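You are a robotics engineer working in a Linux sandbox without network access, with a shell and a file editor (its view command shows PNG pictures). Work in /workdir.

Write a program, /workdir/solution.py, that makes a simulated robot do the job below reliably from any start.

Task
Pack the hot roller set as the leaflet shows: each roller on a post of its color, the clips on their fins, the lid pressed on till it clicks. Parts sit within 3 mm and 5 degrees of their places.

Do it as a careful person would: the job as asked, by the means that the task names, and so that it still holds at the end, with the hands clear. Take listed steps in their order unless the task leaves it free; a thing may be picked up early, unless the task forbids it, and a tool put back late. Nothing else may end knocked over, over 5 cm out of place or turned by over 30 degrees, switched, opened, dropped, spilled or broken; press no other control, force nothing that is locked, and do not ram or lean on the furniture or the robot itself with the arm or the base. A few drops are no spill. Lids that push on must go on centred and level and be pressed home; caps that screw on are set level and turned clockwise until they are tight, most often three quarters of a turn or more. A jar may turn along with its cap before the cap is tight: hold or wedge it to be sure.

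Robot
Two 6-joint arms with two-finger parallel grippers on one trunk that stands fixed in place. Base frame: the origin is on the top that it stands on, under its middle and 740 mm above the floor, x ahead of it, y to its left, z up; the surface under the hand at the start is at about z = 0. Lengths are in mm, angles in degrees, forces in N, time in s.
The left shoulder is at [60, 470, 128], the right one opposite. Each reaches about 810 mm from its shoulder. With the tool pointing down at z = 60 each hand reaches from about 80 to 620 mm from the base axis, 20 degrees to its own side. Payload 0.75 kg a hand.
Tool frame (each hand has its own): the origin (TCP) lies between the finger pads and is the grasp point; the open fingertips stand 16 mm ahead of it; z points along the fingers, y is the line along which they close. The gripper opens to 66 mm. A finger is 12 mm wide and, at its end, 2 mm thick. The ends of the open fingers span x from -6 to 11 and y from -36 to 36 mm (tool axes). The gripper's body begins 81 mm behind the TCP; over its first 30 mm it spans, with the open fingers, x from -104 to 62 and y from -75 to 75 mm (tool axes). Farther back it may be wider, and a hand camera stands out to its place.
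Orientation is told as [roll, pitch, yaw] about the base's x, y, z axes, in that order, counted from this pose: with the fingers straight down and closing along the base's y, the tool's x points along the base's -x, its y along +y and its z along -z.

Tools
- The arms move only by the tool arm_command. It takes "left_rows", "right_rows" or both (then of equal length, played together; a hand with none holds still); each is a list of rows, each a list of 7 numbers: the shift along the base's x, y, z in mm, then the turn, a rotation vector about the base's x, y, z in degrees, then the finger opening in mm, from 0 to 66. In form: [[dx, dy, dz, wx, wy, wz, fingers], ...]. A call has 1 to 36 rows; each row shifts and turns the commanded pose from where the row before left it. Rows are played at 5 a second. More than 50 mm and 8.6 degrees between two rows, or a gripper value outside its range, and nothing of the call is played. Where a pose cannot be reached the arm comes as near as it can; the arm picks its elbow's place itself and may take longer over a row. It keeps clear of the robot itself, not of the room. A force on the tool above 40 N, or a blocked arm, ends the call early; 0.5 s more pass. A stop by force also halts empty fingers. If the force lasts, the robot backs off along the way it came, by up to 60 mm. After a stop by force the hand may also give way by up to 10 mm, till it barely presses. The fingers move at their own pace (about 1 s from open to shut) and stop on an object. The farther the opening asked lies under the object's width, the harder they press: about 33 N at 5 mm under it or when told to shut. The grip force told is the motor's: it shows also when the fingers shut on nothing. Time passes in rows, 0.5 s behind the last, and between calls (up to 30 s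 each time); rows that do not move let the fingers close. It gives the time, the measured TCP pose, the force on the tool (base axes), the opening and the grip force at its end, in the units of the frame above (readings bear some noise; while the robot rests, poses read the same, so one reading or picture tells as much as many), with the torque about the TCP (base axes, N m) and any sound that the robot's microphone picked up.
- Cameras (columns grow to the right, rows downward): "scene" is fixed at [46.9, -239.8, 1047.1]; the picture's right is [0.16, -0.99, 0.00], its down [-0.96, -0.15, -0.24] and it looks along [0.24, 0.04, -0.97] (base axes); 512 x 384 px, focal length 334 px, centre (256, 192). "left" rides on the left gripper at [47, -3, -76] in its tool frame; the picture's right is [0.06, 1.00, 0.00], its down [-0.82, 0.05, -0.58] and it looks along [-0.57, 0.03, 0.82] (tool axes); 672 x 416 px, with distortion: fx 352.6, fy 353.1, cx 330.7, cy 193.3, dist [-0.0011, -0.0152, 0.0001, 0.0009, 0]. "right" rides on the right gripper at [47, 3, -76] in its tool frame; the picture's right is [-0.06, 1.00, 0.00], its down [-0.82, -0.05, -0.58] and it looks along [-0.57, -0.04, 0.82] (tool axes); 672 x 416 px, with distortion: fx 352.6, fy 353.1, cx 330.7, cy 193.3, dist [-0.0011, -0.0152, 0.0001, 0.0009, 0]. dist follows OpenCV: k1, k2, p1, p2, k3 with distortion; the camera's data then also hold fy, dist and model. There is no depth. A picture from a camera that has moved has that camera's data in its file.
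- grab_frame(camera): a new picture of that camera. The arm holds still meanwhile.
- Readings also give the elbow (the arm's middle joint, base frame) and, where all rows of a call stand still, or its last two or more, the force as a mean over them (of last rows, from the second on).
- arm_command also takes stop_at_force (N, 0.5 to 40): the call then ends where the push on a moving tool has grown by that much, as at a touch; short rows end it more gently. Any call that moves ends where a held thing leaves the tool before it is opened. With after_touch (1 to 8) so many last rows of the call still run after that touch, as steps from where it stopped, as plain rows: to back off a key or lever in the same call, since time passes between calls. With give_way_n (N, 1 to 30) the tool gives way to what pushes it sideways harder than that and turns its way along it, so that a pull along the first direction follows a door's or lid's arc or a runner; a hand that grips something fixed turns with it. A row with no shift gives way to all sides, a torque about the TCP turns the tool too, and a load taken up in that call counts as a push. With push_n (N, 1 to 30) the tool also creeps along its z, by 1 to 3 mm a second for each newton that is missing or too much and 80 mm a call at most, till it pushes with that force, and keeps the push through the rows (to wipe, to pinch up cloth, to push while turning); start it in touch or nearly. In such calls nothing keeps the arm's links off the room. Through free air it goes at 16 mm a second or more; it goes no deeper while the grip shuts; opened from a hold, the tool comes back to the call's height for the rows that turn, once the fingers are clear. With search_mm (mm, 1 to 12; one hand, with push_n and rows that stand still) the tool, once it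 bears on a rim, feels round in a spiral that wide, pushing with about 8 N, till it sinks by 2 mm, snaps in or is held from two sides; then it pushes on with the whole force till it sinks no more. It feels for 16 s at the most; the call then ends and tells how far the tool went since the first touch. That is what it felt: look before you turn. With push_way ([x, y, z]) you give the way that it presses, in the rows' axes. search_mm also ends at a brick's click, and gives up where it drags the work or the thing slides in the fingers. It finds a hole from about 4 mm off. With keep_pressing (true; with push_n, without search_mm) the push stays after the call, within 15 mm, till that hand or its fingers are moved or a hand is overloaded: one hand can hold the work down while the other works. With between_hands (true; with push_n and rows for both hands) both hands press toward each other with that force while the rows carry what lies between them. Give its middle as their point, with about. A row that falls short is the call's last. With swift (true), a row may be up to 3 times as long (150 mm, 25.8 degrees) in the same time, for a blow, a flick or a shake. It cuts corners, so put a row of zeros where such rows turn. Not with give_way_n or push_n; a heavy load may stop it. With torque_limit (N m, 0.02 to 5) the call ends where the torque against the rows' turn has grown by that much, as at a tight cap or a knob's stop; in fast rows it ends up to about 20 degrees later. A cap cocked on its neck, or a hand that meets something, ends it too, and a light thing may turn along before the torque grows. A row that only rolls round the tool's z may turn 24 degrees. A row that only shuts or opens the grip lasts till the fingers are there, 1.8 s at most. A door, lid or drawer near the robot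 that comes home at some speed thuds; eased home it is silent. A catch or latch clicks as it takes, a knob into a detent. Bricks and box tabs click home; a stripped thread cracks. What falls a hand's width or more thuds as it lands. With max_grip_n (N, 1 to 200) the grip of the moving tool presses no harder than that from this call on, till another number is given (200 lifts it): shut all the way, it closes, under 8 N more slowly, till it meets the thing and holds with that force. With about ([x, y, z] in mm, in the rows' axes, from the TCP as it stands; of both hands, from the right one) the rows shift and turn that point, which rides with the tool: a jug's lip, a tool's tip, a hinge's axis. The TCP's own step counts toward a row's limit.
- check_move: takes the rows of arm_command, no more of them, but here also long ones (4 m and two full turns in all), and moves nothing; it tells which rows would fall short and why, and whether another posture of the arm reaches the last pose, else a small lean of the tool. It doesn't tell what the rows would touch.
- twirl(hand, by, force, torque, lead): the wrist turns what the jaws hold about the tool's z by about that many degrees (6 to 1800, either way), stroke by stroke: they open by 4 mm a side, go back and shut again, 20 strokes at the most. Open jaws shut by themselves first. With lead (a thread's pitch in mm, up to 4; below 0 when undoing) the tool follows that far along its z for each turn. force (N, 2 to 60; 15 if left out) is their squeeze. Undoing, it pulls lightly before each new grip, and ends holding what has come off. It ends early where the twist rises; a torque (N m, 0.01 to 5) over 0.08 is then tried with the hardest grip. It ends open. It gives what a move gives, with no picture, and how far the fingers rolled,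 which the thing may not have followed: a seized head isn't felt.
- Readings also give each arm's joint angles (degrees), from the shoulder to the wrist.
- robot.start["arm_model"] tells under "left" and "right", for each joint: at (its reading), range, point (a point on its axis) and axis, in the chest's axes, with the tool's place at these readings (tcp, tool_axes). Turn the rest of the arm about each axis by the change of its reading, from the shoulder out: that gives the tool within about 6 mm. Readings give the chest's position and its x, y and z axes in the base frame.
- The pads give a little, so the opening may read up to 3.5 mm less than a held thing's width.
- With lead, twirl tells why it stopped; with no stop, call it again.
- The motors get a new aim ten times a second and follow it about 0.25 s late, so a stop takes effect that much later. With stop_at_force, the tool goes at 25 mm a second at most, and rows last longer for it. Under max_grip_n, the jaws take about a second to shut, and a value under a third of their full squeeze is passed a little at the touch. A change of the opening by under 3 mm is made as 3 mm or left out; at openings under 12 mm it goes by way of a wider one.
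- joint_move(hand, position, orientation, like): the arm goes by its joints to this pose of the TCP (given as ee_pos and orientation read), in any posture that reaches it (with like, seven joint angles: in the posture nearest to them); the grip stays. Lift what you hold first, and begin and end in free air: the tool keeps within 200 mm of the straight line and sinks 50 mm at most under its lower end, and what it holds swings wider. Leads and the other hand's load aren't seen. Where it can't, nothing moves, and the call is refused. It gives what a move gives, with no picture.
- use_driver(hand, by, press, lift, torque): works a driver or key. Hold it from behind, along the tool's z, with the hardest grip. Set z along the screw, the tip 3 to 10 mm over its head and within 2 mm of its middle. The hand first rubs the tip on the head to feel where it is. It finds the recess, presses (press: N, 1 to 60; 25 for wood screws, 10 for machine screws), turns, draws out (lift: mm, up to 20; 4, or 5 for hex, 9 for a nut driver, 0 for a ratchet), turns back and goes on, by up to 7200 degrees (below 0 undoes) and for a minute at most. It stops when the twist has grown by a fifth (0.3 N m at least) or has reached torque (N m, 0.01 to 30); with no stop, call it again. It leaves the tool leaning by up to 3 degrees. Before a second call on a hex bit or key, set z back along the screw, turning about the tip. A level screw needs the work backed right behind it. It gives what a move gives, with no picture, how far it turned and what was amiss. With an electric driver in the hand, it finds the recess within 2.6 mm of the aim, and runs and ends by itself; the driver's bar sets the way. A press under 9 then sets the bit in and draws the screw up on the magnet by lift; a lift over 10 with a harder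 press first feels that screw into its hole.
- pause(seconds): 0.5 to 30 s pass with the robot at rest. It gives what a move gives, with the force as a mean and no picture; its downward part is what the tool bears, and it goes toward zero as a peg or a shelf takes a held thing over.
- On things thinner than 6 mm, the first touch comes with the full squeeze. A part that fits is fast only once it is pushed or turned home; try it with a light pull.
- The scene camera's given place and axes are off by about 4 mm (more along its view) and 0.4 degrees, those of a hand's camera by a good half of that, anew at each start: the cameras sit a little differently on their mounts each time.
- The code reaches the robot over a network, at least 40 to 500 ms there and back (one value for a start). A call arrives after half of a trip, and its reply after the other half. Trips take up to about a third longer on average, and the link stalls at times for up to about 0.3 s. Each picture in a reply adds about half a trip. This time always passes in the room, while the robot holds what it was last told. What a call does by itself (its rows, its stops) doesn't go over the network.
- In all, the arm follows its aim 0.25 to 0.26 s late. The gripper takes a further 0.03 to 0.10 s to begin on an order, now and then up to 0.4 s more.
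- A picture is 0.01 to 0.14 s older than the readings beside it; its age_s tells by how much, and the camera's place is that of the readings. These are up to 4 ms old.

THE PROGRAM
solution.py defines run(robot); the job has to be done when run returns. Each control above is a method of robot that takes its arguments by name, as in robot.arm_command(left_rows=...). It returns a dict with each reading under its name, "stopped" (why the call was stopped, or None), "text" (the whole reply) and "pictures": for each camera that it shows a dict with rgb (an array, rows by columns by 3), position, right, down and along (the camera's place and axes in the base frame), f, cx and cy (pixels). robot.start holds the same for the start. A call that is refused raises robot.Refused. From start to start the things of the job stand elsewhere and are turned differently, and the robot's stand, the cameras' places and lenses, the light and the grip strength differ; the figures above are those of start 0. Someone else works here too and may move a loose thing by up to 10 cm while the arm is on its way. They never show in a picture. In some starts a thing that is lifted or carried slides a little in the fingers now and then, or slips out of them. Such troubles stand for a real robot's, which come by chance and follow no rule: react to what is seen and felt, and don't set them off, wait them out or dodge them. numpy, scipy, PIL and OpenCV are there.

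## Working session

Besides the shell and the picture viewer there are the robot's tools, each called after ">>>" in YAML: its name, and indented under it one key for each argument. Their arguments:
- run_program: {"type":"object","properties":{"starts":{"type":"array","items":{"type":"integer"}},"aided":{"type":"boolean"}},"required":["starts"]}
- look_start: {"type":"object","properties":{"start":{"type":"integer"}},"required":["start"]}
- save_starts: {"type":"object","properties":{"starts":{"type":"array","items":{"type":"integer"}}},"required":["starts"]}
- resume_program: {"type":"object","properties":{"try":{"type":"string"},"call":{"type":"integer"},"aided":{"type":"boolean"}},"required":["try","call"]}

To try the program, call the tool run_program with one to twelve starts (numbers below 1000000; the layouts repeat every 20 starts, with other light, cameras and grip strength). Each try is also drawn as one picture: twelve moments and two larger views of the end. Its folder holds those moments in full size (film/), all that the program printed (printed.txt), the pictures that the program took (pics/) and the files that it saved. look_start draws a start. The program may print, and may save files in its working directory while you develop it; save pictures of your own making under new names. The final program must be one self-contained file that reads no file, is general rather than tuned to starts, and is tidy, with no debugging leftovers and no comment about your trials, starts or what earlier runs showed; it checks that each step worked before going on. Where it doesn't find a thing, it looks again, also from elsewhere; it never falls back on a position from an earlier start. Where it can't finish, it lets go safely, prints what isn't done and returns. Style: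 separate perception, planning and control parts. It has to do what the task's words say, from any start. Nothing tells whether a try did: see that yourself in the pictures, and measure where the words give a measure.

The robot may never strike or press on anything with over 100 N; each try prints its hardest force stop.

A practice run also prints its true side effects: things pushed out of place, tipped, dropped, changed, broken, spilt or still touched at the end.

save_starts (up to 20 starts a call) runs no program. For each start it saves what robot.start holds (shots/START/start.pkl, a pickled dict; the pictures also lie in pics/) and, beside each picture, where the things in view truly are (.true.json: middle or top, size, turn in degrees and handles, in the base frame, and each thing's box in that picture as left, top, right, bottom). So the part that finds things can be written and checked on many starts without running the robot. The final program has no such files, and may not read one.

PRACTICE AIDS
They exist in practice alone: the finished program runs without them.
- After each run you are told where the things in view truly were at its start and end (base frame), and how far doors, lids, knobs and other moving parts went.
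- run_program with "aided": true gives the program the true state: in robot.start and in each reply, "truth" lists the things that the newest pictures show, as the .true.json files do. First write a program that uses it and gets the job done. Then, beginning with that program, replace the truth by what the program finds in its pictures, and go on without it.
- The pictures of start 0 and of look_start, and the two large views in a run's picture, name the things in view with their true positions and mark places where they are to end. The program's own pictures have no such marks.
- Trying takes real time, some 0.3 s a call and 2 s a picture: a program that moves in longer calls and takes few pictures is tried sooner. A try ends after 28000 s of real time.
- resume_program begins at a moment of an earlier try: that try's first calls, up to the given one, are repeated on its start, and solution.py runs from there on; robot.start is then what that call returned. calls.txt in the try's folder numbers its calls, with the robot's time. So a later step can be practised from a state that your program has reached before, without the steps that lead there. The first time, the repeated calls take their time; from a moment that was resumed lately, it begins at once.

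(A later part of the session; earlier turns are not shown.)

```bash
cd /workdir && wc -l src/*.py && cat build.sh && cat src/60_job.py
```

```text
   171 src/10_geometry.py
   271 src/20_models.py
   656 src/30_perception.py
   159 src/35_scene.py
   278 src/40_planning.py
   148 src/50_control.py
   452 src/60_job.py
  2135 total
#!/bin/sh
# build.sh [extra files]: development build;  build.sh final: the final program
cd /workdir
if [ "$1" = final ]; then cat src/[1-6]*.py > solution.py; else cat src/[1-6]*.py hook.py "$@" > solution.py; fi
python3 -c "import solution" && wc -l solution.py


# ==================================================================================================
# The job
# ==================================================================================================

CALIBRATION_LOOKS = ((-40, 15, 290), (0, 0, 230), (35, 25, 260), (0, 30, 370), (0, 35, 230), (25, 5, 220))
NEAR_PLACES = ((-150, -60), (20, -200), (20, -340), (-150, -250))
FAR_PLACES = ((-60, -470), (100, -450), (120, -150), (0, 0), (-280, -200), (-280, -40), (-280, 120), (-150, 250),
              (100, 130), (0, 400))
LID_PLACES = ((0, 260), (-100, 260), (0, 380), (0, 130), (0, 0), (-140, 100), (0, -200))
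AROUND_CASE = ((0, 120), (-90, 70), (0, 0), (70, 80), (0, -110))
STUDY_LOOKS = ((0, -20), (-60, 10), (60, 10))
NUDGES = ((0, 0), (0, 0), (2, 0), (-2, 0), (0, 2), (0, -2))


def likely_case(y):
    return pose(place=[360, y, BOARD_TOP + DECK_HEIGHT])


class Job:
    def __init__(self, robot):
        self.left, self.right = self.arms = Arm(robot, "left"), Arm(robot, "right")
        self.shoulders = [arm.kinematics.shoulder for arm in self.arms]
        self.scene, self.active = Scene(self.shoulders, likely_case(0)), None
        self.blockages = []           # the places in the case where something may lie in the way
        self.troubles = []            # the places where a thing could not be taken

    # ---- Looking ---------------------------------------------------------------------------------

    def other(self, arm):
        return self.left if arm is self.right else self.right

    def nearer_arm(self, point):
        return self.left if point[1] > 40 else self.right

    def obstacles(self, but=None):
        return Obstacles(self.scene, but)

    def travel(self, arm, goal, opening=None):
        arm.travel(goal, max(TRAVEL_HEIGHT, self.scene.skyline() + 20), opening)

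    def park(self, arm):
        self.travel(arm, pose(arm.tool[:3, :3], arm.rest[:3, 3]) if arm.load else arm.rest)

    def use(self, arm):
        """Give the bench to this arm."""
        if arm is not self.active:
            self.park(self.other(arm))
            self.active = arm

    def look_from(self, arm, tool):
        if tool is None:
            raise Setback(f"the {arm.side} hand cannot look there")
        self.use(arm)
        self.travel(arm, tool, FULL_OPENING)
        return arm.look()

    def look_at(self, arm, point, distance, swing=0, lean=10):
        return self.look_from(arm, plan_view(arm, point, distance, self.obstacles(), swing, lean))

    def look_over(self, x, y, distance):
        """Look down at this place, given from the middle of the board, with the hand of its side."""
        point = self.scene.bench.pose[:3, 3] + [x, y, 35]
        return self.look_at(self.nearer_arm(point), point, distance, 0, 0)

    def find_case(self):
        for arm, y in ((self.left, 60), (self.right, -60), (self.left, 220), (self.right, -220)):
            self.scene = Scene(self.shoulders, likely_case(y))
            case, share = search_case(self.look_at(arm, self.scene.case.middle, 380))
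            if share > 0.25:
                self.scene = Scene(self.shoulders, case)
                return
        raise Setback("the case is nowhere to be seen")

    def calibrate(self):
        """Look at the case from several postures of each arm, to learn how their readings are off."""
        sightings = []
        for arm, way in ((self.left, -1), (self.right, 1)):
            for swing, lean, distance in CALIBRATION_LOOKS:
                view = self.look_at(arm, self.scene.case.middle + 20 * UP, distance, way * swing, lean)
                case, fit = sight_case(view, self.scene.case.pose)
                if fit.share > 0.6 and fit.edges > 250:
                    arm.balance = arm.balance * white_balance(view, case)
                    sightings.append(sighting(arm.calibration, arm.kinematics.joints(arm.read), arm.mount,
                                              view, case.pose, fit))
            if sum(seen.calibration is arm.calibration for seen in sightings) < 4:
                raise Setback(f"the {arm.side} camera does not show the case well")
        case, misfits = calibrate(sightings, self.scene.case.pose)
        self.scene = Scene(self.shoulders, case)
        if (misfits > 4).sum() > 1:
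            raise Setback("the views of the case do not agree")

    def refind_case(self, arm):
        """Look for a case that has been moved."""
        for distance, swing in ((330, 0), (400, 25), (400, -25)):
            if self.scene.locate_case(self.look_at(arm, self.scene.case.middle, distance, swing)):
                return
        raise Setback("the case is nowhere to be seen")

    def study(self, shape, place):
        """Look at the place from three sides."""
        arm = self.nearer_arm(place)
        self.update(shape, [self.look_at(arm, place, 215 + 1.1 * shape.radius, *angle) for angle in STUDY_LOOKS])

    def seek(self, shape):
        """Look at one place after another where such a thing may be; yields after each.

        Where there is a hint of one, that place is studied first; the case is studied last.
        """
        scene, studied = self.scene, []

        def follow_hints(most):
            while scene.hints[shape] and len(studied) < most:
                place = scene.hints[shape].pop(0)
                if all(length(place - other) > 50 for other in studied):
                    studied.append(place)
                    with suppress(Setback):
                        self.study(shape, place)
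                    yield

        for x, y in LID_PLACES if shape is LID else NEAR_PLACES + FAR_PLACES:
            yield from follow_hints(5)
            self.update(shape, [self.look_over(x, y, 370)])
            yield
        scene.hints[shape] += [scene.case.middle + [x, y, 30] for x, y in (AROUND_CASE if shape is LID else [(0, 0)])]
        yield from follow_hints(9)

    def update(self, shape, views):
        (self.scene.update_lid if shape is LID else self.scene.update)(views)

    def survey(self):
        """Get to know the case, the arms' errors, the parts and the lid."""
        for last in (False, False, True):
            try:
                self.find_case()
                self.calibrate()
                break
            except Setback:
                if last:
                    raise
        for x, y in NEAR_PLACES:
            self.scene.update([self.look_over(x, y, 380)])
        any(self.scene.loose_of(LID) for _ in self.seek(LID))

    # ---- Taking ----------------------------------------------------------------------------------

    @contextmanager
    def trying(self, tool):
        """If the step in which the tool goes to this pose fails, shun the pose from then on."""
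        try:
            yield
        except Setback:
            self.scene.mishaps.append(tool)
            raise

    def trouble_with(self, thing):
        return sum(length(thing.middle - place) < 30 for place in self.troubles)

    def choose(self, slot):
        """The next step toward filling the slot.

        A thing that lies loose in the case comes first, and one that has given trouble last.
        """
        scene = self.scene

        def rank(plan):
            return (plan.cost + 10 * self.trouble_with(plan.thing)
                    - 100 * scene.over_case(plan.thing.middle))

        def best():
            plans = (plan_step(thing, slot, scene, self.arms) for thing in scene.loose_of(slot.shape))
            return min(filter(None, plans), key=rank, default=None)

        plan = best()
        if not plan or self.trouble_with(plan.thing):
            doubtful = [plan.thing] if plan else scene.loose_of(slot.shape)
            scene.hints[slot.shape][:0] = [thing.middle for thing in doubtful]
            for _ in self.seek(slot.shape):
                plan = best()
                if plan and self.trouble_with(plan.thing) != 3:
                    break
        if not plan:
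            raise NotFound(f"no {slot.shape.name} is within reach")
        return plan

    def replan(self, plan, slot, views, reach, taker=None):
        """Plan anew by these views of the thing, which may lie so far from where it was thought to be."""
        scene, name = self.scene, slot.shape.name
        self.update(slot.shape, views)
        thing = nearest(plan.thing, scene.loose_of(slot.shape), reach)
        if not thing or not scene.refine(thing, views):
            raise Setback(f"the {name} is no longer where it was")
        plan = plan_step(thing, slot, scene, self.arms, taker)
        if not plan:
            raise Setback(f"the {name} cannot be taken as it lies")
        return plan

    def inspect(self, plan, slot):
        """Look at the thing from afar and from close by, and plan again by what is seen."""
        far = self.look_at(plan.arm, plan.thing.middle, 200 + slot.shape.radius, *plan_angle(plan.arm, plan.thing))
        plan = self.replan(plan, slot, [far], 60)
        close = self.look_from(plan.arm, plan_close_view(plan, self.obstacles()))
        return self.replan(plan, slot, [far, close], 20, plan.arm)

    def pick(self, plan):
        arm, thing = plan.arm, plan.thing
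        tool = thing.pose @ plan.grip
        around = [other.highest for other in self.scene.things() if length(other.middle - thing.middle) < 90]
        clear = max(around) + 12 - lowest_point(tool)
        if length((arm.tool - tool)[:2, 3]) > 130 or length(turn_of(tool @ inverse(arm.tool))) > 25:
            self.travel(arm, lifted(tool))
        opening = self.obstacles(thing).opening(tool, plan.width)
        arm.go(backed(tool, clear + 25), backed(tool, clear + 8), opening=opening, shift=35)
        if not self.scene.confirm(thing, arm.look()):
            raise Setback(f"the {thing.shape.name} is no longer where it was")
        tool = thing.pose @ plan.grip
        arm.go(backed(tool, clear))
        for height in (8, 0, 0, 0):
            if length(arm.miss(tool, PAD) * [1, 1, 0.5]) > 1.7 and arm.feel(backed(tool, height)):
                break
        if length(arm.miss(tool, PAD)) > 7:
            arm.go(backed(arm.tool, clear))
            raise Setback(f"something is in the way of taking the {thing.shape.name}")
        arm.load_width = plan.width
        arm.grip(0)
        if abs(arm.width - plan.width + 2) > 5:
            raise Setback(f"the fingers missed the {thing.shape.name}")
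        arm.load = Thing(thing.shape, centred(inverse(arm.tool) @ thing.pose, plan.grip))
        self.scene.loose.remove(thing)

    def take(self, slot):
        """Take up a thing for the slot. Gives the plan for it."""
        plan = self.choose(slot)
        try:
            plan = self.inspect(plan, slot)
            with self.trying(plan.thing.pose @ plan.grip):
                self.pick(plan)
        except Setback:
            self.troubles.append(plan.thing.middle)
            raise
        return plan

    def measure_load(self, arm):
        """See how the thing sits in the hand. Gives the view."""
        view = arm.look()
        seen, share = fit_held(view, arm.carried, arm.fingers, self.scene.packed())
        arm.load.pose = inverse(arm.tool) @ seen
        if share < 0.3:
            raise Setback(f"the {arm.load.shape.name} does not show well in the hand")
        return view

    # ---- Putting ---------------------------------------------------------------------------------

    def release(self, arm):
        """Open the fingers as far as there is room, and draw them up."""
        arm.load, opening = None, self.obstacles().opening(arm.tool, max(arm.load_width, arm.width))
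        arm.grip(opening)
        arm.go(backed(arm.tool, np.clip(TRAVEL_HEIGHT + 15 - lowest_point(arm.tool), 20, 50)), shift=20)

    def seat(self, arm, slot, goal):
        """Lower the held thing into its slot and press it home; where it catches, try again a little aside."""
        scene, local = self.scene, inverse(self.scene.case.pose) @ goal

        def tool_at(level, nudge=(0, 0)):
            return arm.putting(scene.case.pose @ shifted(local, [*nudge, level]))

        def height():
            return (inverse(scene.case.pose) @ arm.carried.pose - local)[2, 3]

        def press(nudge):
            for force in slot.forces:
                before = height()
                arm.feel(tool_at(-10 - 1.6 * force, nudge), force, 4)
                if arm.clicked if slot is LID_SLOT else height() < 2.5 or before - height() < 1.5:
                    break
            return arm.clicked if slot is LID_SLOT else height() < 5.5

        top, arm.clicked, halfway = max(TRAVEL_HEIGHT - goal[2, 3], slot.entry + 40), False, 0
        for nudge in NUDGES:
            arm.go(tool_at(top + 8), tool_at(top - 8), shift=35)
            arm.feel(tool_at(slot.entry + 24, nudge))
            if not scene.confirm_case(self.measure_load(arm)):
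                raise Setback("the case is no longer where it was")
            for step in (15, 8, 5, 5):
                aim = tool_at(slot.entry + step, nudge)
                if step > 5 or length(arm.miss(aim, arm.load.pose[:3, 3]) * [1, 1, 0.2]) > 1.2:
                    arm.feel(aim)
            if press(nudge):
                return
            print(slot.name, "caught", round(height(), 1))
            halfway += 9 < height() < slot.entry - 9
            arm.go(raised(arm.tool, slot.entry + 15 - height()))
            if halfway == 2:
                break
        self.blockages += [scene.seated(slot).middle] if slot is not LID_SLOT else []
        raise Setback(f"the {slot.shape.name} does not go home")

    def insert(self, arm, slot, planned):
        """Put the held thing in its slot."""
        scene = self.scene
        self.travel(arm, plan_hover(arm, planned, (scene.seated(slot) if slot.shape is CLIP else scene.case).middle))
        if not scene.locate_case(self.measure_load(arm)):
            self.refind_case(self.other(arm))
            self.use(arm)
        goal = plan_placing(arm, slot_goals(scene.case, slot), self.obstacles())
        with self.trying(arm.putting(planned if goal is None else goal)):
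            if goal is None:
                raise Setback(f"the {slot.shape.name} cannot be put in as it sits in the hand")
            self.travel(arm, lifted(arm.putting(goal), arm.load, TRAVEL_HEIGHT + 8))
            self.seat(arm, slot, goal)
        self.release(arm)
        scene.filled.append(slot)
        if slot is not LID_SLOT:
            self.check([slot], self.right if slot.shape is CLIP else arm)

    def check(self, slots, arm, least=1):
        """Look whether these things sit in their slots; those with too few votes for it count as loose again."""
        scene = self.scene
        middle = np.mean([scene.seated(slot).middle for slot in slots], axis=0)
        votes = dict.fromkeys(slots, 0)
        for swing in (25, -10, -40, 5) if arm is self.right else (-25, 10, 40, -5):
            view = self.look_at(arm, middle, 190 + slots[0].shape.radius + 3 * len(slots), swing, 18)
            if scene.locate_case(view):
                votes = {slot: votes[slot] + scene.verdict(slot, view) for slot in slots}
                slots = [slot for slot in slots if votes[slot] < 1]
            if not slots:
                break
            print("doubt", [(slot.name, votes[slot]) for slot in slots])
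        slots = [slot for slot in slots if votes[slot] < least]
        if not slots:
            return
        scene.filled = [slot for slot in scene.filled if slot not in slots]
        scene.loose += [scene.seated(slot) for slot in slots]
        self.update(slots[0].shape, [view])
        raise Setback(f"the {slots[0].shape.name} does not sit right")

    def set_down(self, arm, goal):
        """Set the held thing down on the bench."""
        scene, thing = self.scene, Thing(arm.load.shape, goal)
        with self.trying(arm.putting(goal)):
            self.travel(arm, plan_hover(arm, goal, thing.middle))
            scene.update([self.measure_load(arm)])
            if room_at(thing.middle, thing.shape, scene.things()) < 0:
                raise Setback(f"the place for the {thing.shape.name} is taken")
            self.travel(arm, arm.putting(raised(goal, 75)))
            arm.go(arm.putting(raised(goal, 30)))
            self.measure_load(arm)
            arm.feel(arm.putting(raised(goal, 12)))
            arm.feel(arm.putting(raised(goal, -12)), 5, 3)
        self.release(arm)
        scene.loose.append(thing)

    def find_fallen(self, arm, fallen):
        """Look where a thing that has slipped out of the hand has come to lie; at the case, it may lean."""
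        scene, shape = self.scene, fallen.shape
        before, below = scene.loose_of(shape), np.r_[fallen.middle[:2], 30 + shape.middle[2]]

        def found():
            return [thing for thing in scene.loose_of(shape) if not nearest(thing, before, 25)]

        self.update(shape, [self.look_at(arm, below, 380, 0, 0)])
        for thing in found():
            if scene.from_case(thing.middle) < shape.radius:
                self.study(shape, thing.middle)
        if not found():
            scene.hints[shape] += [below, scene.case.middle + 30 * UP]
            any(found() for _ in self.seek(shape))

    def free_hand(self):
        """After a setback: set down what a hand still holds, or look where it has fallen."""
        scene = self.scene
        for arm in self.arms:
            if arm.holding:
                shape = arm.load.shape
                self.use(arm)
                arm.go(lifted(arm.tool, arm.load))
                spots = scene.lid_spots() if shape is LID else scene.shared_spots() + scene.spare_spots()
                spots = free_spots(arm.carried, spots, scene.things(), 12)
                goals = (plan_placing(arm, resting_goals(shape, spots, [rest]), self.obstacles()) for rest, _ in shape.rests)
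                goal = next((goal for goal in goals if goal is not None), None)
                if goal is None:
                    raise Setback(f"there is no room to set the {shape.name} down")
                self.set_down(arm, goal)
            elif not arm.opening:
                fallen = arm.load and arm.carried
                self.release(arm)
                if fallen:
                    self.find_fallen(arm, fallen)

    def fill(self, slot):
        """Get a thing of the right kind into the slot, in as many steps and tries as it takes."""
        searches = 0
        for _ in range(12):
            try:
                self.free_hand()
                if slot in self.scene.filled:
                    return
                while self.blockages:
                    self.study(slot.shape, self.blockages.pop())
                plan = self.take(slot)
                if plan.slot:
                    self.insert(plan.arm, slot, plan.goal)
                else:
                    self.set_down(plan.arm, plan.goal)
            except Setback as setback:
                print(f"{slot.name}: {setback}")
                searches += isinstance(setback, NotFound)
                if searches == 2:
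                    return

    def missing(self, slots):
        return [slot for slot in slots if slot not in self.scene.filled]

    def do(self):
        self.survey()
        for _ in range(3):
            for slot in self.missing(SLOTS):
                self.fill(slot)
            if self.missing(SLOTS):
                continue
            try:
                self.check(SLOTS, self.right, 0)
            except Setback as setback:
                print(f"On a last look, {setback}")
            else:
                return self.fill(LID_SLOT)

    def let_go(self, arm):
        """Lower what the hand still holds onto whatever lies under it."""
        if arm.holding:
            arm.feel(raised(arm.tool, -arm.carried.lowest - 10), 5)
            self.release(arm)

    def finish(self):
        """Let go of everything, take the hands away and tell what is not done."""
        for step in (self.free_hand, *(partial(each, arm) for arm in self.arms for each in (self.let_go, self.park))):
            try:
                step()
            except (Setback, self.left.robot.Refused) as reason:
                print(reason)
        missing = self.missing(SLOTS + [LID_SLOT])
        print("Not in place: " + ", ".join(slot.name for slot in missing) if missing else "The set is packed and shut.")


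def run(robot):
    job = Job(robot)
    try:
        job.do()
    except (Setback, robot.Refused) as reason:
        print(f"Cannot go on: {reason}")
    job.finish()
```

```bash
cd /workdir && cat src/40_planning.py
```

```text
# ==================================================================================================
# Planning
# ==================================================================================================

TRAVEL_HEIGHT = 138.0                 # of the lowest point of a hand and its load; clear of all that stands
DETOUR_COST = 4.5                     # of setting a thing down on its way, in the units of an arm's strain
RESTING_YAWS = range(0, 360, 30)


class Obstacles:
    """What a hand has to keep clear of."""

    def __init__(self, scene, but=None):
        self.cloud = np.vstack([apply(thing.pose, thing.shape.skin) for thing in [scene.trunk, *scene.things(but)]])
        self.bench, self.mishaps, self.rooms = scene.bench, scene.mishaps, {}

    def room(self, tool, opening):
        """How near the hand comes to the things, to the bench, and to where the leaflet may be."""
        key = (round(opening), *(tool[:3].round(2).ravel() + 0.0))
        if key not in self.rooms:
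            hand = hand_shape(round(opening))
            cloud = apply(inverse(tool), self.cloud)
            cloud = cloud[((hand.points.min(0) - 20 < cloud) & (cloud < hand.points.max(0) + 20)).all(1)]
            corners = apply(inverse(self.bench.pose) @ tool, hand.points)
            board, leaflet = (solid.distances(corners).min() for solid in BENCH.solids)
            self.rooms[key] = (min(solid.distances(cloud).min(initial=20) for solid in hand.solids),
                               min(corners[:, 2].min(), board), leaflet)
        return self.rooms[key]

    def tightness(self, tool, width, cramped=True):
        """The cost of having the hand there, shut on a thing so wide. Where it may be cramped, less room will do."""
        room = np.array(self.room(tool, width))
        if (room < ((0.5, 1, -20) if cramped else (3.5, 1.5, 3))).any():
            return np.inf
        apart = [length(np.r_[(tool - other)[:3, 3], turn_of(tool @ inverse(other))]) for other in self.mishaps]
        return (((np.maximum((14, 6, 12) - room, 0) / (5, 3, 4)) ** 2).sum() + 2 * max(3.5 - room[0], 0) ** 2
                + 12 * np.exp(-np.square(apart) / 625).sum())

    def opening(self, tool, width):
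        """How far the fingers may open there."""
        return width + 2 * float(np.clip(self.room(tool, width)[0] / 2, 2.5, 10))


@dataclass
class Transfer:
    """One pick and place."""
    cost: float
    arm: object
    thing: Thing
    grip: np.ndarray                  # the tool's pose in the thing's frame
    width: float
    goal: np.ndarray
    slot: Slot = None                 # None where the thing is only set down on its way


def leans(tools):
    return np.degrees(np.arccos(np.clip(-tools[..., 2, 2], -1, 1)))


def effort(arm, tools, lowest):
    """The cost of these tool poses, and of lifting from them a thing whose lowest point is so high."""
    above = tools.copy()
    above[..., 2, 3] += TRAVEL_HEIGHT - lowest
    return np.maximum(arm.kinematics.strain(tools), arm.kinematics.strain(above)) + (leans(tools) / 30) ** 2


def grips_on(thing, awkward=False):
    """The tool poses, in the thing's frame, that take it with the jaws about level, and their holds."""
    grips, holds = [], []
    up = thing.pose[2, :3]
    for hold in thing.shape.awkward_holds if awkward else thing.shape.holds:
        if abs(up @ hold.across) < (0.75 if awkward or thing.shape not in ROLLERS.values() else 0.2):
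            down = unit(hold.across * (up @ hold.across) - up)
            for lean in range(-45, 61, 15 if awkward else 5):
                axes = np.column_stack([np.cross(hold.across, down), hold.across, down]) @ about_y(-lean)
                for short in (0, 4, 7):
                    grips.append(pose(axes, hold.point - axes @ (PAD + short * UP)))
                    holds.append(Hold(hold.point, hold.across, hold.width, hold.cost + short / 3))
    return np.array(grips), holds


def plan_transfer(thing, goals, arms, obstacles, onward=0.0, most_lean=90.0, awkward=False):
    """The easiest way for one hand to take the thing to one of the goals, or None.

    onward is the cost of what remains to be done from each goal.
    """
    grips, holds = grips_on(thing, awkward)
    if not holds or not goals:
        return None
    picks, places = thing.pose @ grips, np.array(goals)[:, None] @ grips
    costs = np.array([0.5 * effort(arm, picks, thing.lowest) + [hold.cost for hold in holds] + np.reshape(onward, (-1, 1))
                      + effort(arm, places, Thing(thing.shape, goals[0]).lowest) for arm in arms])
    costs[:, leans(places) > most_lean] = np.inf
    picking = lru_cache(maxsize=None)(lambda k: obstacles.tightness(picks[k], holds[k].width, awkward))
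    best, enough = None, len(obstacles.rooms) + (1500 if awkward else 120)
    for index in np.argsort(costs, axis=None):
        a, g, k = np.unravel_index(index, costs.shape)
        cost, limit = costs[a, g, k], best.cost if best else np.inf
        if cost >= limit or (best and len(obstacles.rooms) > enough):
            break
        cost += picking(k)
        if cost < limit:
            cost += obstacles.tightness(places[g, k], holds[k].width)
        if cost < limit:
            best = Transfer(cost, arms[a], thing, grips[k], holds[k].width, goals[g])
    return best


def plan_placing(arm, goals, obstacles):
    """Which of the goals the held thing is easiest put at, as it sits in the hand; None if none will do."""
    def cost(goal):
        tool = arm.putting(goal)
        strain = effort(arm, tool, Thing(arm.load.shape, goal).lowest)
        if strain == np.inf:
            return strain
        return strain + obstacles.tightness(tool, arm.load_width) + length(turn_of(tool @ inverse(arm.tool))) / 30
    best = min(goals, key=cost, default=None)
    return best if goals and cost(best) < np.inf else None


def slot_goals(case, slot):
    """The poses in which a thing fills the slot."""
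    step = 15 if slot.shape in ROLLERS.values() else 180
    return [case.pose @ pose(about_z(yaw), slot.place) for yaw in range(0, 360, step)]


def room_at(spot, shape, others):
    """The gap that a thing of this shape leaves around itself there, however it is turned."""
    return min(np.linalg.norm((apply(other.pose, other.shape.skin) - spot)[:, :2], axis=1).min()
               for other in others) - shape.radius


def free_spots(thing, spots, others, count, least=0):
    """The spots nearest to the thing, but at least so far from it, that have most room around them."""
    def crowding(spot):
        room, way = room_at(spot, thing.shape, others), length((spot - thing.middle)[:2])
        return np.inf if room < 8 or way < least else max(55 - room, 0) + 0.05 * way
    ranked = sorted((crowding(spot), k) for k, spot in enumerate(spots))
    return [spots[k] for cost, k in ranked[:count] if cost < np.inf]


def resting_goals(shape, spots, rests):
    return [resting(shape, about_z(yaw) @ rest, spot).pose for spot in spots for rest in rests for yaw in RESTING_YAWS]


def plan_step(thing, slot, scene, arms, taker=None):
    """The next transfer that brings the thing nearer to its slot, by the taker or by any arm; or None.

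    If no hand can well take it straight there, it is stood upright where that is easier. If that
    is hard too, it is first laid down so that it is easy, or else just moved into the clear.
    """
    shape, others, obstacles = thing.shape, scene.things(but=thing), Obstacles(scene, but=thing)
    takers, ends, (upright, period) = [taker] if taker else arms, slot_goals(scene.case, slot), shape.rests[0]

    @lru_cache(maxsize=None)
    def from_standing(spot, yaw):
        rest = plan_transfer(resting(shape, about_z(yaw) @ upright, spot), ends, arms, obstacles, most_lean=slot.lean)
        return DETOUR_COST + (rest.cost if rest else np.inf)

    best = plan_transfer(thing, ends, takers, obstacles, most_lean=slot.lean)
    if best:
        best.slot = slot
    if shape is LID or (best and best.cost < DETOUR_COST + 1):
        return best or plan_clearing(thing, scene, takers)
    shared, spare = free_spots(thing, scene.shared_spots(), others, 3), free_spots(thing, scene.spare_spots(), others, 5)
    spots = shared if thing.tilt < 30 else shared + spare
    standing = resting_goals(shape, spots, [upright])
    onward = np.array([from_standing(tuple(spot), yaw % period) for spot in spots for yaw in RESTING_YAWS])
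    best = cheapest(best, plan_transfer(thing, standing, takers, obstacles, onward))
    if thing.tilt > 30 and (not best or best.cost > 5 * DETOUR_COST):
        laid = [plan_transfer(Thing(shape, goal), standing, arms, obstacles, onward + DETOUR_COST)
                for goal in resting_goals(shape, spare[:1], [rest for rest, _ in shape.rests[1:-1]])]
        laid = list(filter(None, laid))
        best = cheapest(best, plan_transfer(thing, [each.thing.pose for each in laid], takers, obstacles,
                                            [each.cost for each in laid]))
    return best or plan_clearing(thing, scene, takers)


def plan_clearing(thing, scene, arms):
    """Any way to take the thing and to set it down where there is room, however it then lies; or None."""
    spots = scene.lid_spots() if thing.shape is LID else scene.shared_spots() + scene.spare_spots()
    goals = resting_goals(thing.shape, free_spots(thing, spots, scene.things(but=thing), 3, 40),
                          [rest for rest, _ in thing.shape.rests])
    return plan_transfer(thing, goals, arms, Obstacles(scene, but=thing), 6 * DETOUR_COST, awkward=thing.shape is not LID)


def cheapest(*transfers):
    return min(filter(None, transfers), key=lambda transfer: transfer.cost, default=None)


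def lowest_point(tool, load=None):
    lowest = apply(tool, hand_shape(FULL_OPENING).points)[:, 2].min()
    return min(lowest, Thing(load.shape, tool @ load.pose).lowest) if load else lowest


def lifted(tool, load=None, height=TRAVEL_HEIGHT):
    return raised(tool, max(height - lowest_point(tool, load), 0))


def backed(tool, height):
    """The pose so much higher up, reached without moving the jaws sideways."""
    way = UP - tool[2, 1] * tool[:3, 1]
    return shifted(tool, height * way / way[2])


def centred(held, grip):
    """The pose that a thing takes in the tool's frame once the jaws have squared and centred it."""
    point = apply(grip, PAD)
    squared = pose(turn_onto(held[:3, :3] @ grip[:3, 1], [0, 1, 0]) @ held[:3, :3])
    return shifted(squared, apply(held, point) * [1, 0, 1] - apply(squared, point))


def plan_view(arm, point, distance, obstacles, swing=0, lean=10):
    """A tool pose whose camera looks at the point from about so far, or None.

    swing is the wished angle between the line of sight and the line from the shoulder.
    """
    radial = heading(point - arm.kinematics.shoulder)
    choices = [(s, l) for s in range(-90, 91, 15) for l in range(-30, 56, 5)]
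    axes = [tool_axes(radial + s, l) for s, l in choices]
    tools = np.array([lifted(pose(each, point - each @ (CAMERA + distance * SIGHT))) for each in axes])
    costs = 0.5 * arm.kinematics.strain(tools) + [((s - swing) / 20) ** 2 + ((l - lean) / 10) ** 2 for s, l in choices]
    for k in np.argsort(costs):
        if costs[k] < np.inf and min(obstacles.room(tools[k], FULL_OPENING)) > 15:
            return tools[k]
    return None


def plan_angle(arm, thing):
    """The swing and lean of a first look at the thing; a lying roller is looked at along its axis, to see an end."""
    if thing.shape in ROLLERS.values() and 45 < thing.tilt < 135:
        return wrap(2 * (heading(thing.pose[:3, 2]) - heading(thing.middle - arm.kinematics.shoulder))) / 2, 25
    return 0, 5


def plan_close_view(plan, obstacles):
    """The nearest pose from which the hand, turned as it will take the thing, sees it, well clear of everything."""
    arm, axes, point = plan.arm, (plan.thing.pose @ plan.grip)[:3, :3], plan.thing.middle
    for distance in range(170, 290, 10):
        tool = pose(axes, point - axes @ (CAMERA + distance * CLOSE_SIGHT))
        if min(obstacles.room(raised(tool, -15), FULL_OPENING)) > 12 and effort(arm, tool, lowest_point(tool)) < 30:
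            return tool
    return plan_view(arm, point, 220, obstacles, 30, -10)


def plan_hover(arm, goal, point):
    """A tool pose on the load's way to its goal, high up, from where the camera sees the point past the load."""
    hover = raised(lifted(arm.putting(goal), arm.load), 10)
    sight, camera = hover[:3, :3] @ CLOSE_SIGHT, apply(hover, CAMERA)
    aim = camera + sight * (point[2] - camera[2]) / min(sight[2], -0.6)
    tools = (arm.kinematics.drawn_in(shifted(hover, (point - aim) * [share, share, 0])) for share in (1, 0.75, 0.5, 0.25))
    return next((tool for tool in tools if arm.kinematics.strain(tool) < np.inf), hover)


def plan_path(kinematics, start, goal, load, height):
    """Poses that lead up from the start, across at this height, and down to the goal."""
    first, last = (kinematics.drawn_in(lifted(end, load, height)) for end in (start, goal))
    ends = kinematics.joints(np.array([first, last]))
    hump = min(length(last[:3, 3] - first[:3, 3]) / 12, 25)
    across = [lifted(kinematics.forward(ends[0] + share * (ends[1] - ends[0])), load,
                     height + hump * np.sin(np.pi * share)) for share in np.linspace(0, 1, 21)[1:-1]]
    return [first, *map(kinematics.drawn_in, across), last, goal]


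def pace(path, shift, spin):
    """Poses along the path, at most so many mm and degrees apart, starting and ending gently."""
    legs = [max(length(b[:3, 3] - a[:3, 3]) / shift, length(turn_of(b[:3, :3] @ a[:3, :3].T)) / spin, 1e-6)
            for a, b in zip(path, path[1:])]
    ends, count = np.r_[0, np.cumsum(legs)], 1
    while True:
        steps = np.minimum(1, 0.4 * np.minimum(np.arange(count) + 1, 0.8 * (count - np.arange(count))))
        if steps.sum() >= ends[-1]:
            break
        count += 1
    marks = np.interp(np.cumsum(steps) * ends[-1] / steps.sum(), ends, np.arange(len(path)))
    return [between(path[k], path[k + 1], mark - k) for mark in marks for k in [min(int(mark), len(path) - 2)]]
```

```bash
cd /workdir && cat src/35_scene.py src/50_control.py; cat /tmp/ed.py; cat /tmp/q8.py; cat /tmp/pl.py
```

```text
def nearest(thing, others, most):
    """That one of the others which lies nearest to the thing, if it is within so many mm."""
    other = min(others, key=lambda other: length(other.middle - thing.middle), default=None)
    return other if other and length(other.middle - thing.middle) < most else None


class Scene:
    """What is known of the things on the bench."""

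    def __init__(self, shoulders, case):
        self.case, self.bench = Thing(CASE, case), Thing(BENCH, pose(place=[*case[:2, 3], 0]))
        self.trunk = Thing(trunk_shape(shoulders), pose())
        self.loose, self.filled = [], []
        self.hints = {shape: [] for shape in [*PARTS, LID]}         # where a thing's colour showed, but no such thing
        self.mishaps = []                                           # the tool poses at which a step went wrong

    def seated(self, slot):
        return Thing(slot.shape, self.case.pose @ pose(place=slot.place))

    def packed(self, but=None):
        """The case and what is in it."""
        return [self.case] + [self.seated(slot) for slot in self.filled if slot is not but]

    def things(self, but=None):
        return [thing for thing in self.packed() + self.loose if thing is not but]

    def loose_of(self, shape):
        return [thing for thing in self.loose if thing.shape is shape]

    def skyline(self):
        return max(thing.highest for thing in self.things())

    def from_case(self, place):
        """How far beside the case's deck the place is; negative over it."""
        return CASE.solids[1].distances(apply(inverse(self.case.pose), [place]) * [1, 1, 0] - UP)[0]

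    def over_case(self, place):
        return self.from_case(place) < 0

    def ground(self, place):
        """The height of what lies under this place."""
        if self.over_case(place):
            return self.case.pose[2, 3]
        return BOARD_TOP * (abs(place - self.bench.pose[:3, 3])[:2] < np.array(BOARD_SIZE) / 2).all()

    def in_bounds(self, place):
        x, y, _ = place - self.bench.pose[:3, 3]
        return -380 < x < (185 if abs(y) < 280 else 240) and -560 < y < 410

    def spots(self, xs, ys):
        places = [self.bench.pose[:3, 3] + [x, y, 0] for x in xs for y in ys]
        return [place + self.ground(place) * UP for place in places]

    def shared_spots(self):
        """Places in front of the case that both hands reach."""
        return self.spots((-130, -195), np.arange(-100, 101, 25) - self.bench.pose[1, 3])

    def spare_spots(self):
        return self.spots((-110, -50, 10, 70), range(-330, -150, 40))

    def lid_spots(self):
        return self.spots((-50, 0, 40), (265, 285, -285))

    def update(self, views):
        """Note the loose parts that the views show, and forget those that are gone."""
        for shape in PARTS:
            old = [thing for thing in self.loose_of(shape) if len(views) > 2 or not thing.studied
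                   or agreement(views, thing, self.things(but=thing)).share < 0.55]
            self.loose = [thing for thing in self.loose if thing not in old]
            new, unexplained = find_parts(views, shape, self.things(), self.ground, self.in_bounds)
            self.loose = [thing for thing in self.loose if not nearest(thing, new, 18)] + new
            for thing in new if shape is not CLIP else []:
                self.orient(thing, views, nearest(thing, old, 25))
            votes = [evidence(view, shape.colour, self.things()) for view in views]
            for thing in old:
                score, voters, whole = support(views, votes, thing)
                if not nearest(thing, new, 25) and not (voters > 0.4 * whole and score < -0.4 * voters):
                    self.loose.append(thing)
            unexplained = [place for place in unexplained
                           if all(length(place - lid.middle) > LID.radius for lid in self.loose_of(LID))]
            self.hints[shape] = unexplained + [place for place in self.hints[shape]
                                               if not any(view.shows(view.project(place), 50) for view in views)]

    def orient(self, roller, views, before=None):
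        """Tell a roller's cap from its foot by the views; where they are unclear, by what was thought before."""
        likely = before.pose[:3, 2] if before else 2 * UP
        if cap_evidence(views, roller, self.things(but=roller)) + 0.06 * likely @ roller.pose[:3, 2] < 0:
            roller.pose = roller.pose @ pose(about_x(180), ROLLER_HEIGHT * UP)

    def update_lid(self, views):
        """Note where the lid stands, or forget it if the views do not show it. Three also show one that leans."""
        old, levels = self.loose_of(LID), [Thing(LID, level) for level in search_lid(views[0], self.in_bounds)]
        self.loose = [thing for thing in self.loose if thing not in old]
        found = []
        for lid in old + levels:
            spread = (2, 2, 2, 3, 3, 3) if lid.studied else (0.3, 0.3, 6, 10, 10, 0.5)
            found.append(best_outlined(views, [lid], self.packed(), spread, (14, 10, 8, 6, 4, 3, 2)))
        for handle in search_handle(views, self.case.middle, self.packed())[:2] if len(views) > 2 else []:
            found.append(explain_lid(views, handle, self.packed()))
        found = [(fit.edges * fit.share, lid) for lid, fit in found if fit.share > 0.6 and fit.edges > 130]
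        self.loose += [max(found, key=lambda each: each[0])[1]] if found else []

    def refine(self, thing, views):
        """Put a loose thing's pose right by these views. If they do not bear it out, forget it and say so."""
        if settle(views, thing, self.things(but=thing)) < 0.55:
            self.loose.remove(thing)
            self.hints[thing.shape].insert(0, thing.middle)
            return False
        if thing.shape in ROLLERS.values():
            self.orient(thing, views, thing)
        return True

    def confirm(self, thing, view):
        """Whether a close view has the loose thing still in its place; its pose is put right by it."""
        fit = fit_outlines([view], [thing], self.things(but=thing), (0.3, 0.3, 2, 1.5, 1.5, 0.7),
                           reaches=(12, 8, 6, 4, 3, 2))
        thing.pose = fit.motion @ thing.pose
        return fit.share > 0.45 or fit.expected < 25

    def fit_case(self, view, guess, spread):
        moved = [Thing(thing.shape, guess @ inverse(self.case.pose) @ thing.pose) for thing in self.packed(but=LID_SLOT)]
        return fit_outlines([view], moved, [], spread, reaches=(12, 8, 6, 4, 3, 2, 2))

    def locate_case(self, view):
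        """Whether the view shows the case; the scene follows a case that has been moved."""
        def guesses():
            yield self.case.pose
            yield align_colours(view, self.packed(but=LID_SLOT)) @ self.case.pose
            yield search_case(view)[0]

        for guess in guesses():
            if guess is not None:
                guess = levelled(guess, BOARD_TOP + DECK_HEIGHT)
                fit = self.fit_case(view, guess, (0.1, 0.1, 1.5, 4, 4, 0.7))
                if fit.share > 0.55 and fit.edges > 130:
                    self.case.pose = fit.motion @ guess
                    return True
        return False

    def confirm_case(self, view):
        """Whether a close view has the case still in its place; its pose is put right by it."""
        fit = self.fit_case(view, self.case.pose, (0.05, 0.05, 0.3, 2, 2, 0.7))
        if fit.share > 0.45 and fit.edges > 40:
            self.case.pose = fit.motion @ self.case.pose
        return fit.share > 0.45 or fit.expected < 90

    def verdict(self, slot, view):
        """1 if the view shows the slot's thing home in its place, -1 if it shows otherwise, 0 if it cannot tell."""
        seat = self.seated(slot)
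        home, high = (fit_outlines([view], [Thing(slot.shape, raised(seat.pose, height))], self.packed(but=slot),
                                   (0.5, 0.5, 1, 0.7, 0.7, 1.5), reaches=(5, 4, 3, 2, 2)) for height in (0, 4.5))
        shift, rise = (apply(fit.motion, seat.middle) - seat.middle for fit in (home, high))
        if home.expected < 22:
            return 0
        if length(shift * [1, 1, 1.5]) > 2.5 or home.share < 0.5 or (rise[2] > -2 and high.share > home.share + 0.05):
            return -1
        return int(home.share > (0.8 if slot.shape is CLIP else 0.65))


# ==================================================================================================
# Control
# ==================================================================================================

class Setback(Exception):
    """A step that did not work, and can be tried anew."""


class NotFound(Setback):
    """A search that found nothing to take."""


def softness(joints):
    """How far the arm's weight bends each joint, and how far friction lets it trail its command."""
    upper, fore = np.sin(np.radians(np.cumsum(joints[1:3])))
    weight = upper + 0.7 * fore
    return (np.array([0, 1.1 * weight, 0.44 * fore, 0, 0, 0]),
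            np.array([0.16, 0.39 + 0.67 * abs(weight), 0.42, 0.1, 0.24, 0.18]))


def rows_along(commands, opening):
    """The rows that lead through these poses, none of them too long."""
    rows = []
    for first, last in zip(commands, commands[1:]):
        shift, spin = (last - first)[:3, 3], turn_of(last[:3, :3] @ first[:3, :3].T)
        count = int(max(length(shift) / 49, length(spin) / 8.4)) + 1
        rows += [[*(np.r_[shift, spin] / count).round(4).tolist(), float(opening)]] * count
    return rows


class Arm:
    """One arm. Poses given to it and told by it are true ones, by its calibration.

    Every move starts from the last reading, so that going to the same goal again makes up for what
    was missing.
    """

    def __init__(self, robot, side):
        self.robot, self.side = robot, side
        self.kinematics = Kinematics(robot.start["arm_model"][side], np.array(robot.start["chest position"]))
        self.calibration, self.balance = Calibration(self.kinematics), np.ones(3)
        self.lead, self.opening = np.zeros(6), FULL_OPENING         # lead: of each joint's command over the joint
        self.load, self.load_width = None, 0.0                      # the thing held, posed in the tool's frame
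        self.rest = pose(POINTING_DOWN, [*self.kinematics.shoulder[:2] + [240, 0], 260])
        self.clicked = False
        self.note(robot.start)
        self.mount = inverse(self.read) @ View(robot.start["pictures"][side]).camera

    def note(self, reply):
        axes = Rotation.from_euler("xyz", reply[f"{self.side}_orientation"], degrees=True).as_matrix()
        self.read = pose(axes @ POINTING_DOWN, reply[f"{self.side}_ee_pos"])
        self.width, self.elbow = reply[f"{self.side}_width"], reply[f"{self.side}_joint angles"][3]
        self.listen(reply)

    def listen(self, reply):
        self.clicked |= any(word in str(reply.get("heard")) for word in ("snap", "click"))

    @property
    def tool(self):
        return self.calibration.true_pose(self.read)

    @property
    def fingers(self):
        return Thing(fingers_shape(round(self.width)), self.tool)

    @property
    def carried(self):
        return Thing(self.load.shape, self.tool @ self.load.pose)

    @property
    def holding(self):
        return self.load is not None and self.width > 6

    def putting(self, goal):
        """The tool's pose that has the held thing at the goal."""
        return goal @ inverse(self.load.pose)

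    def look(self):
        reply = self.robot.grab_frame(camera=self.side)
        self.listen(reply)
        view = View(reply["pictures"][self.side], self.balance)
        self.read = view.camera @ inverse(self.mount)
        view.camera = self.calibration.camera(self.kinematics.joints(self.read), self.mount)
        hidden = paint(view, [self.fingers])
        if self.load:
            hidden |= paint(view, [self.carried], "dark" if self.load.shape is LID else None)
        view.hidden = grown(hidden, 6)
        return view

    def send(self, rows, **options):
        """Play the rows. Gives why they were stopped, or None."""
        for start in range(0, len(rows), 36):
            reply = self.robot.arm_command(**{f"{self.side}_rows": rows[start:start + 36]}, **options)
            self.note(reply)
            if self.load and (not self.holding or "left the tool" in str(reply["stopped"])):
                raise Setback(f"the {self.load.shape.name} slipped out of the hand")
            if reply["stopped"]:
                return reply["stopped"]
        return None

    def follow(self, goals, shift, spin, opening=None, **options):
        """Go through these poses, leading each joint by its sag and slack. Gives why it was stopped, or None."""
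        self.opening = self.opening if opening is None else min(opening, FULL_OPENING)
        path = pace([self.read, *map(self.calibration.read_pose, goals)], shift, spin)
        joints, commands = self.kinematics.joints(np.array([self.read, *path])), []
        steps = np.diff(joints, axis=0, prepend=joints[:1])
        for now, step in zip(joints, steps):
            sag, slack = softness(now)
            self.lead = np.clip(self.lead + 12 * step, -slack, slack)
            commands.append(self.kinematics.forward(now - sag + self.lead))
        stopped = self.send(rows_along(commands, self.opening), **options)
        reached = self.kinematics.joints(self.read)
        _, slack = softness(reached)
        pulled = (steps * (reached - joints[0]) >= 0).all(0) & (abs(reached - joints[0]) > 0.5)
        self.lead = np.clip(0 if stopped else self.lead + ~pulled * (joints[-1] - reached), -slack, slack)
        return stopped

    def go(self, *goals, opening=None, shift=25, spin=6):
        """Go through these poses in straight lines."""
        stopped = self.follow(goals, shift, spin, opening)
        if stopped or length(self.miss(goals[-1], PAD)) > 35:
            raise Setback(f"the {self.side} arm was {stopped or 'not able to get there'}")

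    def travel(self, goal, height, opening=None):
        """Go there, keeping the hand and its load above this height on the way."""
        self.unbend()
        self.go(*plan_path(self.kinematics, self.tool, goal, self.load, height), opening=opening, shift=42, spin=7.5)

    def unbend(self):
        """Bring an arm that is all but stretched to rest by its joints, so that its elbow stays up."""
        if self.elbow < 30 and not self.load:
            with suppress(self.robot.Refused):
                self.note(self.robot.joint_move(hand=self.side, position=self.rest[:3, 3].tolist(),
                                                orientation=[0, 0, 0], like=[0, -20, 0, 105, 0, 95, 0]))

    def feel(self, goal, force=9, shift=5):
        """Go slowly toward the goal till something pushes back with this force. Tells whether it did."""
        return bool(self.follow([goal], shift, 2, stop_at_force=force))

    def miss(self, goal, point):
        """How far this point of the tool's frame is from where the goal has it."""
        return apply(goal, point) - apply(self.tool, point)

    def grip(self, opening):
        self.opening = min(opening, FULL_OPENING)
        self.send([[0, 0, 0, 0, 0, 0, float(self.opening)]] * 2)
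def sub(f,a,b,n=1):
    f='/workdir/src/'+{'G':'10_geometry','M':'20_models','P':'30_perception','S':'35_scene','L':'40_planning','C':'50_control','J':'60_job'}[f]+'.py'
    s=open(f).read(); assert s.count(a)==n,(f,a,s.count(a)); open(f,'w').write(s.replace(a,b))
exec(open('/workdir/light.py').read())
import time
def chain_(t,sc,job,slot):
    o=[]; t0=time.time(); sc.loose=[x for x in sc.loose if x is not t]+[t]
    for _ in range(5):
        p=plan_step(t,slot,sc,job.arms)
        if not p: o.append('NONE'); break
        ob=Obstacles(sc,t); pk=t.pose@p.grip
        o.append(f"{p.arm.side[0]}{p.cost:.0f} lean {leans(pk):.0f}>{leans(p.goal@p.grip):.0f} room {np.round(ob.room(pk,p.width))} "+('SLOT' if p.slot else f"to {p.goal[:2,3].round()} t{Thing(t.shape,p.goal).tilt:.0f} |"))
        sc.loose.remove(t)
        if p.slot: break
        t=Thing(t.shape,p.goal); sc.loose.append(t)
    if t in sc.loose: sc.loose.remove(t)
    return ' '.join(o)+f' ({time.time()-t0:.0f}s)'
if __name__=='__main__':
  for spec in sys.argv[1:]:
    n,filled,*sets=spec.split(':'); l=Light('018_start'+n)
    for ks in sets:
        sc=l.scene(eval(filled)); sc.update([l.view(int(k)) for k in ks.split(',')])
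        for t in list(sc.loose):
            if t.tilt>25 or sc.over_case(t.middle): print(n,t.shape.name,t.middle.round(),round(t.tilt),round(heading(t.pose[:3,2])),':',chain_(t,sc,l.job,[s for s in SLOTS if s.shape is t.shape][-1]),flush=True)
exec(open('/workdir/dev.py').read())
import time
class R: pass
Y0={**{n:-30 for n in(0,1,3,6,7,9,15,18)},9:-80,12:-80,**{n:20 for n in(5,10,13,16,19)},**{n:70 for n in(2,4,11,14,17)},8:120}
for n in map(int,sys.argv[1:]):
    r=R(); r.start=pickle.load(open(f'/workdir/shots/{n}/start.pkl','rb')); job=Job(r)
    sc=job.scene=Scene(job.shoulders,pose(place=[358,Y0[n],51.4])); sc.loose=truth_things(n); out=[]; t0=time.time()
    for slot in SLOTS+[LID_SLOT]:
        o=''
        for _ in range(4):
            p=cheapest(*(plan_step(t,slot,sc,job.arms) for t in sc.loose_of(slot.shape)))
            if not p: o+='NONE'; break
            q=p.arm.kinematics.joints(p.arm.kinematics.drawn_in(lifted(p.goal@p.grip,Thing(p.thing.shape,inverse(p.grip)))))
            o+=f"{p.arm.side[0]}{p.cost:.0f}/{leans(p.goal@p.grip):.0f}/{q[2]:.0f} "; sc.loose.remove(p.thing)
            if p.slot: sc.filled.append(slot); break
            sc.loose.append(Thing(p.thing.shape,p.goal))
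        out.append(o.strip())
    print(n,Y0[n],' | '.join(out),round(time.time()-t0))
```

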